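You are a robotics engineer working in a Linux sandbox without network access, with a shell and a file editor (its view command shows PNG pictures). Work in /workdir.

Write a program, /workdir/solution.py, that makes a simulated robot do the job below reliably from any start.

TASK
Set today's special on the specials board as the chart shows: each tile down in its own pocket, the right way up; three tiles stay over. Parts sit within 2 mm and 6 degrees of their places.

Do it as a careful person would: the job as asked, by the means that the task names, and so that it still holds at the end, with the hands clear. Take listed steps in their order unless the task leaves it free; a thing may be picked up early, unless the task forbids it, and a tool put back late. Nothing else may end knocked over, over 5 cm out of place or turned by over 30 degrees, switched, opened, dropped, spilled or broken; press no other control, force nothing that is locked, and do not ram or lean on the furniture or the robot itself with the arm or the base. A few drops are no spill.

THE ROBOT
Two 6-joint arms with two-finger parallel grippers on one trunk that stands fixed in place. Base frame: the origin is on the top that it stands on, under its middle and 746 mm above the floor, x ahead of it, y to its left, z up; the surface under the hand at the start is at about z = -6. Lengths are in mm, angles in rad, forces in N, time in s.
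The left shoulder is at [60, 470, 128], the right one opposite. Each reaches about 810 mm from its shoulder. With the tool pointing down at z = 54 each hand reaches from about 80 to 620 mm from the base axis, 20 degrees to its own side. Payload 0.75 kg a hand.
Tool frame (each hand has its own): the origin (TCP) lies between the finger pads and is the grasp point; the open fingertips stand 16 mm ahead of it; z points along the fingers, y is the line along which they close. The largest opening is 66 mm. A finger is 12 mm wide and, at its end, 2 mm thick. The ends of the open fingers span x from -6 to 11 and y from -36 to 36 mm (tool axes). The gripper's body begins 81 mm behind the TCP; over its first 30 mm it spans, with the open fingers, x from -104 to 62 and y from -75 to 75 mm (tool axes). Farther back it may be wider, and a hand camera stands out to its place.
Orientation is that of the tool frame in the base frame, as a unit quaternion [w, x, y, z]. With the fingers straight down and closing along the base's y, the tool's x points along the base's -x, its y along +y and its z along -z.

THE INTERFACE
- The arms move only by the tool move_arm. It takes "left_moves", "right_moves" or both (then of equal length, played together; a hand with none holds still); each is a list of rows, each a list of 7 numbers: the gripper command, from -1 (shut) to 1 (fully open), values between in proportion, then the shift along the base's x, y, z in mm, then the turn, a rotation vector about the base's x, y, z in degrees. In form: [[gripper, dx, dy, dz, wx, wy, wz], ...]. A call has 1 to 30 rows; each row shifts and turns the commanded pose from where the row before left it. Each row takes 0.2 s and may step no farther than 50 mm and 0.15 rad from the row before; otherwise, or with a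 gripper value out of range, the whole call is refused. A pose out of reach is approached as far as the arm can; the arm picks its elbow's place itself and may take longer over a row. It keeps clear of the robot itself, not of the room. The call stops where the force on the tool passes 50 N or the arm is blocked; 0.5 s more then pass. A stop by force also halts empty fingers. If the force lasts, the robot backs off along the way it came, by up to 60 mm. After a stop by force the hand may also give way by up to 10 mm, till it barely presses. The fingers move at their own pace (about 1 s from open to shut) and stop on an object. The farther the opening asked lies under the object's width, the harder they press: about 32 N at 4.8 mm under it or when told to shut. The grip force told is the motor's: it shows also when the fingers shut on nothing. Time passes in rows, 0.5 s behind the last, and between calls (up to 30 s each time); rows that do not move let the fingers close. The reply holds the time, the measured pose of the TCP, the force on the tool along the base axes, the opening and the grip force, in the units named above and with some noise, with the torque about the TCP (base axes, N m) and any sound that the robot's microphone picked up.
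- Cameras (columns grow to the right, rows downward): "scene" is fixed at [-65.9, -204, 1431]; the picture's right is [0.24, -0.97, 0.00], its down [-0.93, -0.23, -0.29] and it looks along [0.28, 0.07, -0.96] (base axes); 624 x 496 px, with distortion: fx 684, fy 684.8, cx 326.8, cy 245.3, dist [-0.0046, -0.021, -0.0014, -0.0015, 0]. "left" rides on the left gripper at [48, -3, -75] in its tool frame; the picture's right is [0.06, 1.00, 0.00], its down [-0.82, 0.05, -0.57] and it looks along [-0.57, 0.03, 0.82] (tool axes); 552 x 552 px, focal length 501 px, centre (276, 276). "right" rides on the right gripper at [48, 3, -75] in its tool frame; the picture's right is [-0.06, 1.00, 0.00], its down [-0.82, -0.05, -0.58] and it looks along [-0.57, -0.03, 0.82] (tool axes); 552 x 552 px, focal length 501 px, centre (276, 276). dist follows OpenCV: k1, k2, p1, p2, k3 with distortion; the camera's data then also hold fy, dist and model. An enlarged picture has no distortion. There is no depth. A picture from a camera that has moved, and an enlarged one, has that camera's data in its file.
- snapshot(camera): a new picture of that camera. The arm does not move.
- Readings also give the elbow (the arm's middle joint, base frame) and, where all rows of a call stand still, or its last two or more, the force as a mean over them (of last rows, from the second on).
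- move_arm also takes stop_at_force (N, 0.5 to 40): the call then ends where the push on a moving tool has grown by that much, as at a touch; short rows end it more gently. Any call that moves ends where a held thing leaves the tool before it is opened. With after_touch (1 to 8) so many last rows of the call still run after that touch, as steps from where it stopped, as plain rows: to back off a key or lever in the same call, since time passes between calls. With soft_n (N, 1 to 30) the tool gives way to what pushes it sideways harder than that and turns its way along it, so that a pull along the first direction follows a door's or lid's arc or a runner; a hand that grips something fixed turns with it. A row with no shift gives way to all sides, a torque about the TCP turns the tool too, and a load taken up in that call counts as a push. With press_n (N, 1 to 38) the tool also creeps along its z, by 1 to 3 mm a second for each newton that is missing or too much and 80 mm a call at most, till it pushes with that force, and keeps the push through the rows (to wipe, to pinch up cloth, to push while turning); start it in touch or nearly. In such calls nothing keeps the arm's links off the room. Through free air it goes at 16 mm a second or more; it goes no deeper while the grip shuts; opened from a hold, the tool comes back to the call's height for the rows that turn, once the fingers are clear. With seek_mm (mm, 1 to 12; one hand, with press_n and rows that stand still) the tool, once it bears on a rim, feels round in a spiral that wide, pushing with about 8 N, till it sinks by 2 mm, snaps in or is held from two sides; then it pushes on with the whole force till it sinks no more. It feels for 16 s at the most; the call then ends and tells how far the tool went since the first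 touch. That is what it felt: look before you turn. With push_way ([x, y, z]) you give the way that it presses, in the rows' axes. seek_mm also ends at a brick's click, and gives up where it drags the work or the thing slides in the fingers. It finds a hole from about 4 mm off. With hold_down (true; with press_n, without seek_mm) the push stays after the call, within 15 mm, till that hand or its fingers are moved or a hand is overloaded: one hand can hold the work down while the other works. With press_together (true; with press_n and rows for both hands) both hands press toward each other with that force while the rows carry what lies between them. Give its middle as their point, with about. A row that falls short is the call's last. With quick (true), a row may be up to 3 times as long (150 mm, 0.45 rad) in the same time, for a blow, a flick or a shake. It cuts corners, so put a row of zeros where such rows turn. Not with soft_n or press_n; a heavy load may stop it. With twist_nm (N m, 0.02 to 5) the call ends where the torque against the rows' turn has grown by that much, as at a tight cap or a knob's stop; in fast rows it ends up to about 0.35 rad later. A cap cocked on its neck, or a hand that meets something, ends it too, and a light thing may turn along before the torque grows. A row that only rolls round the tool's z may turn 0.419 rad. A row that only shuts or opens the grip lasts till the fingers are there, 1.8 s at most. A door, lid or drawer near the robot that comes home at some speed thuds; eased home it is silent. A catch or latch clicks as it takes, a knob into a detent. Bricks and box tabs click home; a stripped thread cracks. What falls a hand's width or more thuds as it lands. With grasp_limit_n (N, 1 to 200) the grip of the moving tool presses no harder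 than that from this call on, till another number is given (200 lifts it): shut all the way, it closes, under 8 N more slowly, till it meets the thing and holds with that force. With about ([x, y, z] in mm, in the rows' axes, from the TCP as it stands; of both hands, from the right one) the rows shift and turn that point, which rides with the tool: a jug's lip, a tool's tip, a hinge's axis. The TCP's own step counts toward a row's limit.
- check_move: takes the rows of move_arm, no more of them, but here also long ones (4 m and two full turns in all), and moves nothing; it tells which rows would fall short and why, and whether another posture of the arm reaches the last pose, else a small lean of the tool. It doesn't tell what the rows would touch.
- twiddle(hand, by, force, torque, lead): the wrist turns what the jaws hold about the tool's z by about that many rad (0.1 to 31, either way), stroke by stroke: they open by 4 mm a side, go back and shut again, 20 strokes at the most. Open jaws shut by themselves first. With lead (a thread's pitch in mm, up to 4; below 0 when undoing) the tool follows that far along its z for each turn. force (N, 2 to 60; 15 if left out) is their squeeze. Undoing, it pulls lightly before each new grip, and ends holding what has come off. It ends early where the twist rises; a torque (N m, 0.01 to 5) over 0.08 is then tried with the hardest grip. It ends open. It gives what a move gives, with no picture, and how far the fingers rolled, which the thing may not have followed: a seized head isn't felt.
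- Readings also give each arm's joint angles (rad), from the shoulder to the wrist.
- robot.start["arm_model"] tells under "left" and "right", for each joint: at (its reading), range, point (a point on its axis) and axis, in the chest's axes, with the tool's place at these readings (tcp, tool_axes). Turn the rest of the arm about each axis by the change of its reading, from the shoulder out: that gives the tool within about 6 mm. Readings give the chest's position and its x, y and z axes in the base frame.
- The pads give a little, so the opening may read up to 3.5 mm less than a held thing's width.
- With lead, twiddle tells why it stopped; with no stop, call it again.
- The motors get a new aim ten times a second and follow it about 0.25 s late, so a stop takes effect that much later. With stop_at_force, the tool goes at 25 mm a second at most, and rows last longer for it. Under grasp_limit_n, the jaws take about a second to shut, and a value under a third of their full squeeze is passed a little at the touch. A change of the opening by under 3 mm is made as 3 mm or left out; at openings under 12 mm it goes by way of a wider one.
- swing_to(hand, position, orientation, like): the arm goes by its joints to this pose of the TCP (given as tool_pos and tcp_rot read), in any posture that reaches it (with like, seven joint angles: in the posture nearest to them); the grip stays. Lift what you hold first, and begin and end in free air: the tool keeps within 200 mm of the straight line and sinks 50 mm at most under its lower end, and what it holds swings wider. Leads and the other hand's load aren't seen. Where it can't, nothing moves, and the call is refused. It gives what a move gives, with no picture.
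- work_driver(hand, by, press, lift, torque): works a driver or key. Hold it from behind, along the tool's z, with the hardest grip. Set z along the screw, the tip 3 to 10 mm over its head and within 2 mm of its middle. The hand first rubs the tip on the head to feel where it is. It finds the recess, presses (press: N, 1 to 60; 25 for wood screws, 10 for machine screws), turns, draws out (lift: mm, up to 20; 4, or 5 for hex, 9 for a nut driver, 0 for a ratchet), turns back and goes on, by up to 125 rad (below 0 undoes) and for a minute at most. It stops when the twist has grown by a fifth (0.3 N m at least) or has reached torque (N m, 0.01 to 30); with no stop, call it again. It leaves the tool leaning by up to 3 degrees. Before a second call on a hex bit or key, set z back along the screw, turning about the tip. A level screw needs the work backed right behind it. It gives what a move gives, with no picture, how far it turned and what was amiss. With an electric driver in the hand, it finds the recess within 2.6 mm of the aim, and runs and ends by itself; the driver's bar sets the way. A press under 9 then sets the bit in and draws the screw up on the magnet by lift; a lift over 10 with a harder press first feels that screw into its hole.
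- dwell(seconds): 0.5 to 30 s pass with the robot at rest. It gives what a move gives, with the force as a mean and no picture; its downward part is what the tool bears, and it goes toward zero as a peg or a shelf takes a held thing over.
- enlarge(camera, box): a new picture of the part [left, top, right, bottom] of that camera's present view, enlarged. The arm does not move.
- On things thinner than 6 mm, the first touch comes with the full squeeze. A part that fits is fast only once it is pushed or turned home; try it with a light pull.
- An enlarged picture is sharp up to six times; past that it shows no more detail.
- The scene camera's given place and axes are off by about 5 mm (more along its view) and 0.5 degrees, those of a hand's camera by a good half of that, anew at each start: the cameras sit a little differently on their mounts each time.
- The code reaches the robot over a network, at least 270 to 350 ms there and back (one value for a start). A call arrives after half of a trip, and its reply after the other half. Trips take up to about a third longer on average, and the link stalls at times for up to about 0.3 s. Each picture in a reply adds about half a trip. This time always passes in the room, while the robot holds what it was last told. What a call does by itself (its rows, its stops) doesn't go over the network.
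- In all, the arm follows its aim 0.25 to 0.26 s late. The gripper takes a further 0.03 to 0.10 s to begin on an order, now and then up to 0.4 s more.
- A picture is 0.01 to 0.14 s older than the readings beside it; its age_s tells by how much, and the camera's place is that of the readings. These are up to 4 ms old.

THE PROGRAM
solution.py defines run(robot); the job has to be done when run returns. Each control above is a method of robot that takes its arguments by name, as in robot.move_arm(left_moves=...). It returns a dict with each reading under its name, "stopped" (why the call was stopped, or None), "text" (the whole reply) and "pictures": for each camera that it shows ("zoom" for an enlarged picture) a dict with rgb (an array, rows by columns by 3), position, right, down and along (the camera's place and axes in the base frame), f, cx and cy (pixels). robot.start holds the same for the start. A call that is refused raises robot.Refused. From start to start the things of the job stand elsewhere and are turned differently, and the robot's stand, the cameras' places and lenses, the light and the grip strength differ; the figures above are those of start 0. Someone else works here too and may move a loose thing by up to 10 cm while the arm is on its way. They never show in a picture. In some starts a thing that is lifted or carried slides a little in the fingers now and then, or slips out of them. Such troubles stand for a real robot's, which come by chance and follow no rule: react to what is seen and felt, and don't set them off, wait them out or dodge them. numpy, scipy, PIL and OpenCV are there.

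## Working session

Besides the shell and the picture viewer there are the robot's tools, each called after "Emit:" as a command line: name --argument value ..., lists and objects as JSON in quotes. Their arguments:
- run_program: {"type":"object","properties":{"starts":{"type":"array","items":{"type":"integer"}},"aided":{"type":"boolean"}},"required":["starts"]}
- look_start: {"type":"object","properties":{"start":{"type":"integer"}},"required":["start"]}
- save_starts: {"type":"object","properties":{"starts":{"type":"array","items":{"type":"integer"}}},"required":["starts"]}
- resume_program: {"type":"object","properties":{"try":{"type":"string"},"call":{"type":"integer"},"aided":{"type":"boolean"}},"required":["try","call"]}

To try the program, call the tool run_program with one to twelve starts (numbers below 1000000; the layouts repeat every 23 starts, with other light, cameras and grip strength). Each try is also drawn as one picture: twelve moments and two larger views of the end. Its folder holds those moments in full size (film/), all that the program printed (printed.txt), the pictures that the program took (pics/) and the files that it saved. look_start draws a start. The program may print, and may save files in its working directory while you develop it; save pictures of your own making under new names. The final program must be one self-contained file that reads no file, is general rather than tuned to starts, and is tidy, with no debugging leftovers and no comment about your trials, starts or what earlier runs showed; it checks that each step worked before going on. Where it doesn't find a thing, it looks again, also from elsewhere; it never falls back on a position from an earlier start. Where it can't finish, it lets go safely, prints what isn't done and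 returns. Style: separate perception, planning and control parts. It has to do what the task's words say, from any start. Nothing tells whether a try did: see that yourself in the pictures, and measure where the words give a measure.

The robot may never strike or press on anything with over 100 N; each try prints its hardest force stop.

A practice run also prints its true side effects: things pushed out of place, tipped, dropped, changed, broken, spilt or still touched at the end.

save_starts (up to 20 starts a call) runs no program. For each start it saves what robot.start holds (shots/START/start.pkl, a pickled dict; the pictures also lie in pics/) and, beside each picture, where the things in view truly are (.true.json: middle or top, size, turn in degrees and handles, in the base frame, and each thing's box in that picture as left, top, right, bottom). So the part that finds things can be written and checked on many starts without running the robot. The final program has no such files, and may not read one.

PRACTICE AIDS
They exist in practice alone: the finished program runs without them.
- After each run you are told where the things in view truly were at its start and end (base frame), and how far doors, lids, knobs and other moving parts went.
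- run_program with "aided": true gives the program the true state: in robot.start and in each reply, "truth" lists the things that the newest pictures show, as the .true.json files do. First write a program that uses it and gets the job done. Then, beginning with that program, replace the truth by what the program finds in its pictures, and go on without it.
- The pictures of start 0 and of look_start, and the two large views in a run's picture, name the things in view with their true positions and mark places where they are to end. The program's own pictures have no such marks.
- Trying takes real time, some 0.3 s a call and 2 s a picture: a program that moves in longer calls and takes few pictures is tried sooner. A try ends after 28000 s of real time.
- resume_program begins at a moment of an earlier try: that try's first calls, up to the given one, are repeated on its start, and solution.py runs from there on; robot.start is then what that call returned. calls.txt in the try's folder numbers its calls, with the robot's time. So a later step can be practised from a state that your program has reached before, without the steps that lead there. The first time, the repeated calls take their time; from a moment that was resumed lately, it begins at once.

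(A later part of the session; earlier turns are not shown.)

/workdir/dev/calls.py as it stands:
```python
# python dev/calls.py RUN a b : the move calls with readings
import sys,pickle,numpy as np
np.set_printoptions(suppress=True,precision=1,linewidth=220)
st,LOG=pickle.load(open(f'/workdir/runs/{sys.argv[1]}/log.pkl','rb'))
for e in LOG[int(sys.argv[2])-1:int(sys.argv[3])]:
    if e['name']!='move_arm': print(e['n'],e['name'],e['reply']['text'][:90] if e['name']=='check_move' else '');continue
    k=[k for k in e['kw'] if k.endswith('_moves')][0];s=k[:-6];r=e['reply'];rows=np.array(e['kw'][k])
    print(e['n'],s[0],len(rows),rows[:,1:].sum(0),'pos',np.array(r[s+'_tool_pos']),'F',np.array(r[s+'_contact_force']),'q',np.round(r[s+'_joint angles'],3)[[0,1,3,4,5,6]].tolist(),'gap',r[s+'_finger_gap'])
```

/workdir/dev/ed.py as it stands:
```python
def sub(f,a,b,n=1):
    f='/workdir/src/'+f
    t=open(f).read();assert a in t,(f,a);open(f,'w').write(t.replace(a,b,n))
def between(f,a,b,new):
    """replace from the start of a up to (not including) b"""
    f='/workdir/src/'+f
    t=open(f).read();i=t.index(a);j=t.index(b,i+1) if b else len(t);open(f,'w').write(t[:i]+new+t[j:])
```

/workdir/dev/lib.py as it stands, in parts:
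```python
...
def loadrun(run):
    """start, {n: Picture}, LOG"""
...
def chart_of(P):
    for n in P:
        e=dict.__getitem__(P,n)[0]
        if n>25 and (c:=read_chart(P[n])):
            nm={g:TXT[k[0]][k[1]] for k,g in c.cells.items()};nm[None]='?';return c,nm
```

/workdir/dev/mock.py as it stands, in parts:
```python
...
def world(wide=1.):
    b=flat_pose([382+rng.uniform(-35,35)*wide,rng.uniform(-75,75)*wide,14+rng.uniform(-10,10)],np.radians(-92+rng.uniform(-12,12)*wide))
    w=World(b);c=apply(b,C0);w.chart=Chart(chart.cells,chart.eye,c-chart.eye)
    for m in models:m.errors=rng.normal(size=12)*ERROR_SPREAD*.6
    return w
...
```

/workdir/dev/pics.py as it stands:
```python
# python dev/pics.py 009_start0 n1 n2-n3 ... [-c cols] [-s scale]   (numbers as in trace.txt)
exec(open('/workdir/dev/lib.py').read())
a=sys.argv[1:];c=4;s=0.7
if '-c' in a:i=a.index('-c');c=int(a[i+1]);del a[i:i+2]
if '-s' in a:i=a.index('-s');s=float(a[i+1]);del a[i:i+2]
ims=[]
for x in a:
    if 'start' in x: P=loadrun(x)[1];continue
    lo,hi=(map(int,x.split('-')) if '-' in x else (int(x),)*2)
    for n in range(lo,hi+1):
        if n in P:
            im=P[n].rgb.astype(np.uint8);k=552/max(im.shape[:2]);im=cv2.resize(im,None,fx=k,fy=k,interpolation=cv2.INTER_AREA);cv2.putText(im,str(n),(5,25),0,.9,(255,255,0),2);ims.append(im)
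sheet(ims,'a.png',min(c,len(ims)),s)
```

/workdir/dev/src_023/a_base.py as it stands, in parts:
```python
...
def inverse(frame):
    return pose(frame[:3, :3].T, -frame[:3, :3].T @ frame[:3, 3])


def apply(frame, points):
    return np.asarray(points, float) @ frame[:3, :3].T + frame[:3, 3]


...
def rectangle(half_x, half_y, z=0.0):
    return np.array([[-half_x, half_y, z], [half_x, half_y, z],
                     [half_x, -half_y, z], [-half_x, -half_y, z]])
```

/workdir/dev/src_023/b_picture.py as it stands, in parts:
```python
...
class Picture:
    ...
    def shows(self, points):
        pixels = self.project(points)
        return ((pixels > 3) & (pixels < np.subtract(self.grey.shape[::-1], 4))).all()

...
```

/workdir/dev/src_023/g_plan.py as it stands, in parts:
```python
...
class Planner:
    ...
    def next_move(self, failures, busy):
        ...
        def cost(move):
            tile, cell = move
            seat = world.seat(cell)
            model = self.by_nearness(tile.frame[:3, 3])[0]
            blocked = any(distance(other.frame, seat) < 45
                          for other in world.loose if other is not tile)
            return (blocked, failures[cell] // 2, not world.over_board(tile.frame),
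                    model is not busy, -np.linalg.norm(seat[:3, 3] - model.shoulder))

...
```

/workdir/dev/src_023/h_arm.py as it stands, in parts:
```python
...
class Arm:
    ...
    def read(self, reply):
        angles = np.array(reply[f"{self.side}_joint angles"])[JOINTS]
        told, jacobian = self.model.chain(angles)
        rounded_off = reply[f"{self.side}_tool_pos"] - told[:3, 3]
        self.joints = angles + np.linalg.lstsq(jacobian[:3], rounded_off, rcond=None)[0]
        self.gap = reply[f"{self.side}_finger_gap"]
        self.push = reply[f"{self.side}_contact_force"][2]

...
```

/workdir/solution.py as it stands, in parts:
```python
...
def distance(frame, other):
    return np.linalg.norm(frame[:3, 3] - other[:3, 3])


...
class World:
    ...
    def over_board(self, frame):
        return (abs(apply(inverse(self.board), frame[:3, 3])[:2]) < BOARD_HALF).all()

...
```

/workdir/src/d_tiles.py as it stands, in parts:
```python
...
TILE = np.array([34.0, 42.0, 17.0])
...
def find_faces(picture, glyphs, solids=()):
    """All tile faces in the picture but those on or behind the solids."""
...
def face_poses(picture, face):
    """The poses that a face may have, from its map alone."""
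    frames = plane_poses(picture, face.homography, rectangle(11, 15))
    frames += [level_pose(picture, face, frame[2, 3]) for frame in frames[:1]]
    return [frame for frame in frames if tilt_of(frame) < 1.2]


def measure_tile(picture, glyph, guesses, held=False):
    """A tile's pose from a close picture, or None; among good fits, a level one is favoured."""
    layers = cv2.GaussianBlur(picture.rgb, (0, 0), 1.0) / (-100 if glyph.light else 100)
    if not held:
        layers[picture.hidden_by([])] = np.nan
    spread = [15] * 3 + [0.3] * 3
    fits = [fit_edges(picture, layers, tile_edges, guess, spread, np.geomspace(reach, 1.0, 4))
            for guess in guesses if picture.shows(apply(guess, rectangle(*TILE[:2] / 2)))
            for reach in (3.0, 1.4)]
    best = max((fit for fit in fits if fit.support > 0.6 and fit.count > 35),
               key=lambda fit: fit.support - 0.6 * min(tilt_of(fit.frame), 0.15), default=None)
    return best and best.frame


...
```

```bash
cd /workdir && sed -n '720,742p;852,891p' runs/024_start4612/trace.txt | cut -c1-190; python dev/pics.py 024_start4612 631-645 751-787 -c 5 -s 0.5; python dev/calls.py 024_start4612 762 780 | cut -c1-170
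```

```text
 629  998.4  move_tile <N [550.6 224.8  13.6] h-125.0 t0.0> (1,1)
 629  998.4   take <N [550.6 224.8  13.6] h-125.0 t0.0> (1,1)
 629  998.4    plan_grasp -> G(left [544.  229.4  19.5] h145.0 t16.0 w34c0.29)
 629  998.4    look [550.61 224.83  13.58] 170.0 (left) R
 631 1005.7    look -> P
 631 1005.7     note -> (<N! [557.7 222.    5.2] h-125.1 t1.2>)
 631 1005.7    sight_tile -> <N! [557.7 222.    5.2] h-125.1 t1.2>
 631 1005.7    plan_grasp -> G(left [544.7 231.2  11.4] h144.9 t14.9 w34c0.39)
 633 1008.9    settle [1] [ 0.8  0.6  0.6 -0.2 -0.2  0.2]
 634 1008.9     note -> (<N! [558.  221.4   5.8] h-125.0 t0.9>)
 634 1008.9    sight_tile -> <N! [558.  221.4   5.8] h-125.0 t0.9>
 636 1012.0    settle [2] [-0.1  0.4 -0.1 -0.4  0.4 -0. ]
 639 1015.1    lower [3] [ 0.6 -0.1  0.6  0.1 -0.2 -0.2]
 640 1016.8    set_opening [1] 22.0 gap 32.8
 645 1022.5    MISHAP the tile doesn't show in the hand
 645 1022.5  recover (1,1) N 2
 646 1023.9   set_aside (1,1)
 646 1023.9    resting_place -> [ 203.8 -129.9    6.8] h141.7 t0.0
 648 1029.3    settle [1] [ 0.6 -1.1  3.7 -0.2 -0.1 -0.2]
 658 1040.1    lower [10] [-0.6 -1.3  2.1 -0.3  0.  -0. ]
 658 1040.1    let_go
 659 1041.8     set_opening [1] 54.0 gap 53.8
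 659 1041.8   set_aside -> <N [ 203.2 -131.3    7.9] h141.7 t0.0>
 751 1210.1  move_tile <E [357.2 -57.6  22.7] h-81.4 t0.0> (0,4)
 751 1210.1   take <E [357.2 -57.6  22.7] h-81.4 t0.0> (0,4)
 751 1210.1    plan_grasp -> G(right [356.3 -51.8  28.9] h98.6 t8.0 w42c0.02)
 751 1210.1    look [357.2  -57.61  22.66] 170.0 (right) R
 753 1213.4    look -> P
 753 1213.4     note -> (<E! [358.2 -58.   25.7] h-80.2 t9.3>)
 753 1213.4    sight_tile -> <E! [358.2 -58.   25.7] h-80.2 t9.3>
 753 1213.4    plan_grasp -> G(right [357.2 -51.2  30.8] h99.9 t17.3 w42c0.02)
 755 1216.9    settle [1] [ 0.1  0.3  1.4 -0.3 -0.2  0.3]
 756 1216.9     note -> (<E! [358.3 -57.9  25.2] h-80.2 t9.8>)
 756 1216.9    sight_tile -> <E! [358.3 -57.9  25.2] h-80.2 t9.8>
 757 1218.8    settle [1] [ 0.3  0.2  2.  -0.2 -0.2 -0.1]
 759 1220.9    lower [2] [ 1.8 -0.   0.5 -0.1  0.2 -0.3]
 760 1222.6    set_opening [1] 30.0 gap 41.0
 762 1223.9   sight_held [1] [4.2 0.2 6.4] [  2.5 -10.5  -0.1] gap 41.0
 762 1223.9   insert (0,4)
 764 1226.1     sight_held [1] [4.1 0.2 6.4] [  2.5 -10.3  -0.1] gap 41.0
 764 1226.1     fit_board -> Fit([375.2 -29.    9.6] h-85.5 t0.1 s0.90 n55)
 764 1226.1    sight_both [1] tile-seat [ 0.8 -1.4 43.1 -0.7 -0.4 -0.1] seat-known [ 0.6 -1.5 -0.3  0.   0.1  0. ]
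 773 1236.7    settle [9] [ 4.2 -6.2 -2.3 -0.6  0.2 -0.7]
 778 1242.0    settle [5] [-0.4  0.7 -1.1 -0.1 -0.   0.3]
 779 1242.0     sight_held [1] [3.6 0.3 6.8] [  1.8 -10.8   0.2] gap 40.9
 779 1242.0     fit_board -> Fit([376.1 -28.9   9.1] h-85.8 t0.1 s0.31 n11)
 779 1242.0    sight_both [1] None
 779 1242.0    find_board_again
 779 1242.0     look [374.71 -27.47   9.76] 320.0 (right)
 782 1246.6     look -> P
 782 1246.6     fit_board -> Fit([377.5 -41.6   9.7] h-86.6 t0.0 s0.95 n75)
 784 1249.9     sight_held [1] [4.  0.1 6.2] [  1.5 -10.   -0. ] gap 40.9
 784 1249.9     fit_board -> Fit([377.5 -42.    9.8] h-86.5 t0.1 s0.96 n55)
 784 1249.9    sight_both [1] tile-seat [ 1.6  2.1 46.8 -0.9  0.1 -0.5] seat-known [ 0.1 -0.4 -0.1  0.1  0.1  0.1]
 787 1253.9     MISHAP the hand is held off its goal
 787 1253.9  recover (0,4) E 4
 788 1255.4   set_aside (0,4)
 788 1255.4    resting_place -> [188.5  52.3   6.7] h-131.6 t0.0
 792 1261.9    settle [2] [ 1.6 -0.3 -0.4 -0.1  0.3 -0.4]
 801 1271.5    lower [9] [ 0.5  1.8  4.7  0.  -0.1  0.4]
 801 1271.5    let_go
 802 1274.1     set_opening [1] 54.0 gap 53.9
 802 1274.1   set_aside -> <E [189.   54.1  10.4] h-131.2 t0.0>
762 snapshot 
763 r 3 [ 62.8 -29.7 -15.6   5.5   2.7  -5.2] pos [421.8 -79.3  71.9] F [-10.7 -10.5  -1.1] q [0.864, 0.843, 0.78, -0.108, 1.676, -0.773] gap 41.0
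764 snapshot 
765 r 1 [ -2.3  -0.4 -24.6   0.1   0.9   0.1] pos [416.8 -71.   53.1] F [3.5 6.1 4.2] q [0.874, 0.846, 0.831, -0.087, 1.6, -0.773] gap 41.0
766 r 1 [ 2.9 -4.6 -1.6 -0.5  0.1 -0.5] pos [414.7 -70.8  50.1] F [3.4 9.9 3.2] q [0.874, 0.846, 0.841, -0.082, 1.597, -0.771] gap 41.0
767 r 1 [ 6.3 -2.6  4.1  0.1 -0.7 -0.5] pos [416.2 -71.6  52.1] F [0.5 5.3 4. ] q [0.874, 0.848, 0.831, -0.089, 1.607, -0.771] gap 41.0
768 r 1 [ 2.4 -5.3  8.9  0.3 -0.5 -0.5] pos [417.7 -74.9  52.6] F [ 8.  16.1  2.5] q [0.869, 0.846, 0.836, -0.091, 1.611, -0.771] gap 41.0
769 r 1 [  3.3  -0.7 -11.   -0.6   0.5  -0.3] pos [419.2 -75.3  52.5] F [-11.1  -6.4   1.9] q [0.866, 0.846, 0.833, -0.091, 1.607, -0.771] gap 41.0
770 r 1 [ 1.3 -1.6 -1.2 -0.1  0.1 -0.2] pos [421.1 -74.5  52.1] F [-1.   6.2  4.6] q [0.864, 0.848, 0.833, -0.091, 1.599, -0.771] gap 41.0
771 r 1 [-1.  -3.2  8.8  0.3 -0.2 -0.1] pos [423.9 -81.6  47.8] F [ 7.8 12.7 -0.1] q [0.852, 0.853, 0.84, -0.093, 1.606, -0.771] gap 40.9
772 r 1 [-3.8  8.2  5.8  0.8 -0.7  0.9] pos [425.4 -83.5  48.1] F [10.1 14.6 -0.9] q [0.85, 0.852, 0.841, -0.098, 1.606, -0.771] gap 40.9
773 r 1 [-3.2  4.1  2.   0.4 -0.1  0.5] pos [425.3 -83.7  48.5] F [ 4.3  5.  -4. ] q [0.85, 0.852, 0.841, -0.098, 1.607, -0.771] gap 40.9
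774 r 1 [ -7.    3.  -29.4  -1.1   1.3   0.7] pos [422.5 -80.1  38.5] F [1.5 0.8 3.3] q [0.857, 0.855, 0.866, -0.096, 1.573, -0.77] gap 40.9
775 r 1 [ 1.   4.2  1.8  0.5 -0.4  0.2] pos [422.8 -79.2  35.8] F [ -9.3 -11.8  -0.8] q [0.859, 0.859, 0.867, -0.096, 1.566, -0.77] gap 40.9
776 r 1 [-1.3  1.2  0.1  0.  -0.   0.2] pos [422.7 -78.4  36.2] F [ -9.5 -12.2  -0.9] q [0.859, 0.859, 0.866, -0.096, 1.566, -0.77] gap 40.9
777 r 1 [-3.2 -1.7 -3.7 -0.6  0.5  0.1] pos [419.5 -77.8  34.7] F [-1.  -2.4  2.1] q [0.864, 0.862, 0.866, -0.096, 1.571, -0.77] gap 40.9
778 r 1 [ 6.6 -0.7  4.4  0.7 -0.6 -0.6] pos [420.6 -76.8  34.8] F [-6.2 -6.7  0.3] q [0.864, 0.862, 0.866, -0.096, 1.564, -0.77] gap 40.9
779 snapshot 
780 r 2 [-0.1 -0.2 50.   1.1 -0.9  0. ] pos [420.7 -77.   68.1] F [ 1.1  2.1 -3.6] q [0.864, 0.841, 0.792, -0.096, 1.656, -0.777] gap 40.9
```

View /workdir/view/a.png

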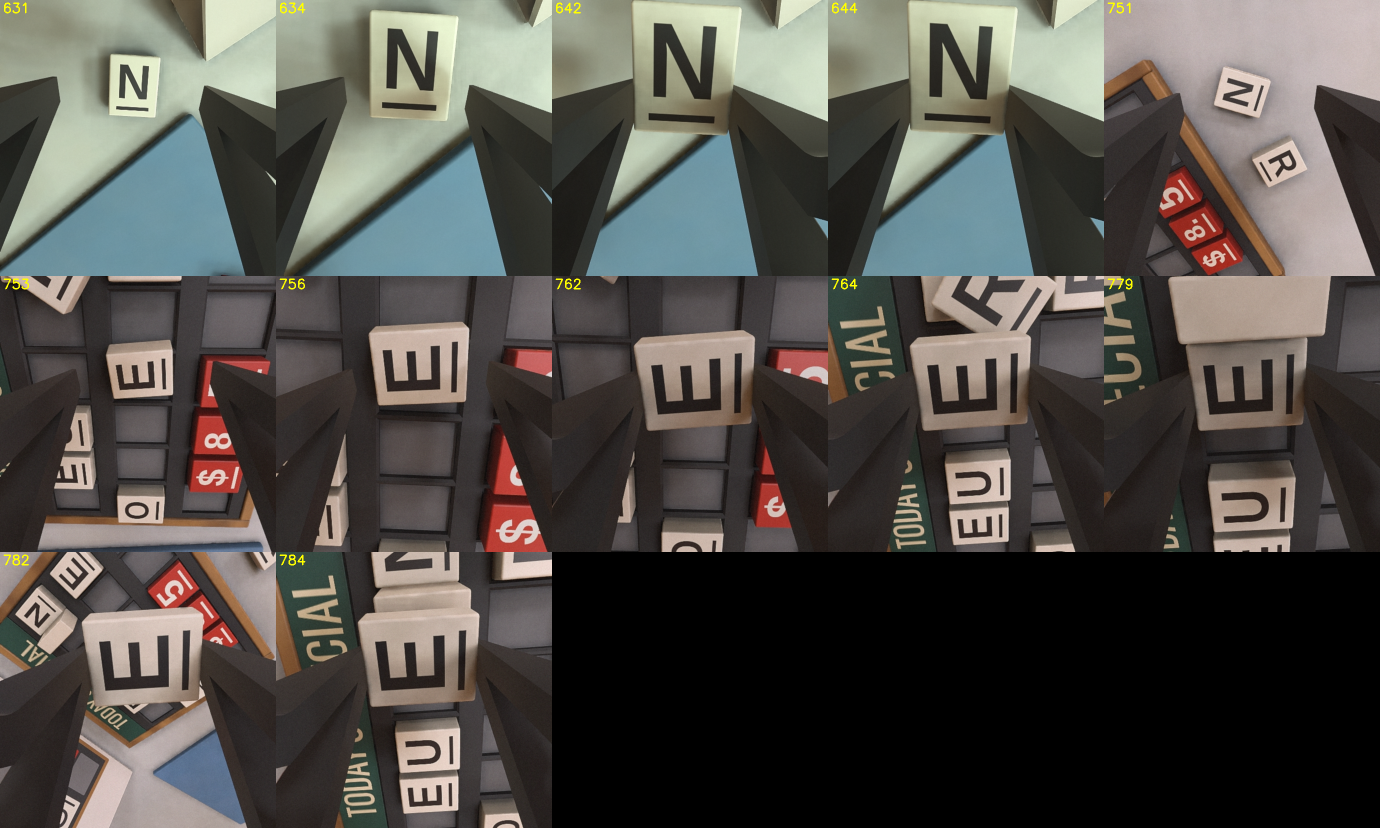

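```bash
cd /workdir && sed -n '688,719p' runs/024_start4612/trace.txt | cut -c1-230; cat > /tmp/w6.py <<'EOF'
exec(open('/workdir/dev/ed.py').read())
f='d_tiles.py'
sub(f,'''    spread = [15] * 3 + [0.3] * 3
''','''    spread = [15] * 3 + [0.3] * 3
    needed = rectangle(*TILE[:2] / 2 - 4 * held)
''')
sub(f,'''picture.shows(apply(guess, rectangle(*TILE[:2] / 2)))
            for reach in (3.0, 1.4)]''','''picture.shows(apply(guess, needed)) for reach in (3.0, 1.4)]''')
EOF
python /tmp/w6.py; cat > /tmp/t.py <<'EOF'
exec(open('/workdir/dev/lib.py').read())
st,P,LOG=loadrun('024_start4612');ch,nm=chart_of(P);g=[k for k in nm if nm[k]=='N'][0]
for n in (642,644):
    p=P[n];gs=[f for face in find_faces(p,[g]) if face.glyph for f in face_poses(p,face)]
    f=measure_tile(p,g,gs,True);print(len(gs),None if f is None else (inverse(p.tool)@f).round(2))
EOF
python /tmp/t.py; awk 'length>100' src/*.py
```

```text
 606  951.8    let_go
 607  953.9     set_opening [1] 54.0 gap 53.8
 607  953.9   set_aside -> <? [192.8 -44.9   6.9] h94.5 t0.0>
 607  953.9   look [192.8  -44.85   6.91] 220.0 (right)
 610  959.0   look -> P
 610  959.0    note -> (<R! [193.1 -36.8   3.9] h95.1 t7.0>)
 610  959.0   sight_tile -> None
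 610  959.0  move_tile <R [ 478.6 -426.3   13.6] h124.2 t0.0> (0,0)
 610  959.0   take <R [ 478.6 -426.3   13.6] h124.2 t0.0> (0,0)
 610  959.0    plan_grasp -> G(right [ 475.5 -421.8   21.9] h-55.8 t32.1 w42c0.32)
 610  959.0    look [ 478.57 -426.3    13.58] 170.0 (right) R
 612  965.6    look -> P
 612  965.6     note -> (<R! [ 472.7 -428.    15.7] h123.4 t0.7>)
 612  965.6    sight_tile -> <R! [ 472.7 -428.    15.7] h123.4 t0.7>
 612  965.6    plan_grasp -> G(right [ 469.8 -423.4   24.1] h-56.5 t31.9 w42c0.32)
 614  968.9    settle [1] [-0.5 -0.6 -1.5 -0.1  0.2  0.1]
 615  968.9     note -> (<R! [ 472.1 -427.9   16. ] h123.6 t0.5>)
 615  968.9    sight_tile -> <R! [ 472.1 -427.9   16. ] h123.6 t0.5>
 616  970.8    settle [1] [-0.3 -0.9 -0.1 -0.2 -0.2  0.1]
 619  973.9    lower [3] [-0.5 -0.5  0.5  0.2  0.3  0.2]
 620  975.6    set_opening [1] 30.0 gap 40.7
 622  976.9   sight_held [1] [ 0.  -0.2 10.6] [ 0.  31.7  0.4] gap 40.7
 622  976.9   insert (0,0)
 622  976.9    INJECT board 12 4.928412962491494
 623  983.1    INJECT drop 17 25 False [427.7 -96.1  73.4] h44.7 t14.6
 624  985.6      MISHAP a tile has slipped out of the fingers
 624  985.6  recover (0,0) R 2
 625  987.0   let_go
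 626  990.2    set_opening [1] 54.0 gap 53.8
 626  990.2   look [408.35  56.22   6.78] 320.0
 629  998.4   look -> P
 629  998.4   note -> (<E [411.6  35.8  22.7] h-85.5 t0.0>,<U [413.6  -4.4  22.7] h-85.8 t0.0>,<R [ 419.6 -134.7   22.7] h-120.0 t0.0>)
3 [[ 0.02  0.96  0.27 13.52]
 [ 1.   -0.   -0.06 -0.05]
 [-0.06  0.27 -0.96 10.65]
 [ 0.    0.    0.    1.  ]]
3 [[ 0.02  0.96  0.27 13.53]
 [ 1.   -0.   -0.06 -0.03]
 [-0.05  0.27 -0.96 10.65]
 [ 0.    0.    0.    1.  ]]
```

```bash
cd /workdir && python - <<'EOF'
exec(open('/workdir/dev/ed.py').read())
sub('g_plan.py','''any(distance(other.frame, seat) < 45
''','''any(distance(other.frame, seat) < 70 and world.over_board(other.frame)
''')
EOF
python dev/build.py final && python dev/lint.py && awk 'length>100' solution.py; grep -n "open(\|pickle\|truth\|_p(" solution.py; cp -r src dev/src_025; md5sum solution.py; sed -n '/^class World/,/^# Planning: clearance/p' solution.py; python -c "print(615342%23)"
```

```text
2030 lines
used once: ['run']
unused in rest {'self'}
69f4f8a67ec6abdf6cdfff811e20572f  solution.py
class World:
    def __init__(self, board):
        self.board = board
        self.chart = None
        self.loose = []
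        self.seated = set()

    @property
    def table(self):
        return self.board[2, 3] - BOARD_HEIGHT

    @property
    def open_cells(self):
        return [cell for cell in self.chart.cells if cell not in self.seated]

    @property
    def overturned(self):
        return [tile for tile in self.loose if tile.overturned]

    def seat(self, cell, board=None):
        """The pose of a tile that is down in this pocket."""
        board = self.board if board is None else board
        return board @ pose(position=pocket_middle(cell) + UP * (TILE[2] - POCKET_DEPTH))

    def over_board(self, frame):
        return (abs(apply(inverse(self.board), frame[:3, 3])[:2]) < BOARD_HALF).all()

    def tile_frames(self, but=None):
        loose = [tile.frame for tile in self.loose if tile is not but]
        return loose + [self.seat(cell) for cell in self.seated]

    def tiles_in(self, picture, solids):
        """The tiles in a picture but those known to be seated; the near ones are measured."""
        tiles = []
        solids = [self.chart.corners(self.table), *solids]
        for face in find_faces(picture, self.chart.glyphs, solids):
            frame = level_pose(picture, face, self.seat(CELLS[0])[2, 3])
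            if any(distance(self.seat(cell), frame) < (9 if face.glyph else 20)
                   for cell in self.seated if face.glyph in (None, self.chart.cells[cell])):
                continue
            if not self.over_board(frame):
                frame = level_pose(picture, face, self.table + 1.4 * TILE[2])
            measured = None
            if face.glyph and np.linalg.norm(frame[:3, 3] - picture.eye) < 260:
                measured = measure_tile(picture, face.glyph, face_poses(picture, face))
            if measured is not None:
                tiles.append(Tile(face.glyph, measured, True))
            elif abs(level_scale(picture, face, frame[2, 3]) - 1) < (0.3 if face.glyph else 0.15):
                tiles.append(Tile(face.glyph, frame, False))
        return tiles

    def note(self, picture, blanks=()):
        """Brings the loose tiles up to date, and returns those in the picture.

        blanks are the poses of the overturned tiles that it shows.
        """
        if picture is None:
            return []
        seen = [Tile(None, frame, True) for frame in blanks if frame is not None]
        seen += self.tiles_in(picture, [tile_corners(blank.frame) for blank in seen])
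        for tile in seen:
            rivals = [other for other in self.loose if other not in seen and tile.rules_out(other)]
            if tile.glyph or tile.exact or not rivals:
                self.loose = [other for other in self.loose if other not in rivals] + [tile]
        return seen

    def cells_shown_set(self, picture):
        """The cells whose tiles a picture from above shows in their places."""
        height = self.seat(CELLS[0])[2, 3]
        return {cell for face in find_faces(picture, self.chart.glyphs)
                for cell, glyph in self.chart.cells.items() if face.glyph is glyph
                and misfit(level_pose(picture, face, height), self.seat(cell)) < 3}

    def count(self, glyph):
        """How many tiles with this glyph are known, loose or seated."""
        seated = [self.chart.cells[cell] for cell in self.seated]
        return [*seated, *(tile.glyph for tile in self.loose)].count(glyph)

    def forget(self, tile):
        self.loose = [other for other in self.loose if other is not tile]

    def board_in(self, picture, guess, doubt=1.0, solids=()):
        """The board's pose in a picture, within a few times doubt (mm) of the guess.

        It is the guess itself where too little of the board is in view; None if it lies elsewhere.
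        """
        spread = [doubt, doubt, 0.7, 0.004, 0.004, 0.005 * doubt]
        solids = [*solids, *(tile_corners(frame, 1.0) for frame in self.tile_frames())]
        fit = fit_board(picture, guess, spread, self.seated, solids, 3 + doubt)
        if fit.support > 0.65:
            return fit.frame
        return guess if fit.in_view < 16 else None

    def note_board(self, picture, solids):
        """Seeks the board, which may have been moved, and tells whether the picture shows it."""
        guess = search_board(picture, self.board, 130, 0.6, solids)
        solids = solids + [tile_corners(self.seat(cell, guess), 3) for cell in self.seated]
        fit = fit_board(picture, guess, [10, 10, 0.1, 1e-4, 1e-4, 0.1], self.seated, solids, 8)
        if fit.support < 0.65:
            return False
        self.board = fit.frame
        return True

    def is_seated(self, tile, cell, board):
        return tile.glyph is self.chart.cells[cell] and is_down(tile.frame, self.seat(cell, board))


# ======================================================================================
# Planning: clearance, routes, views and grasps
0
```

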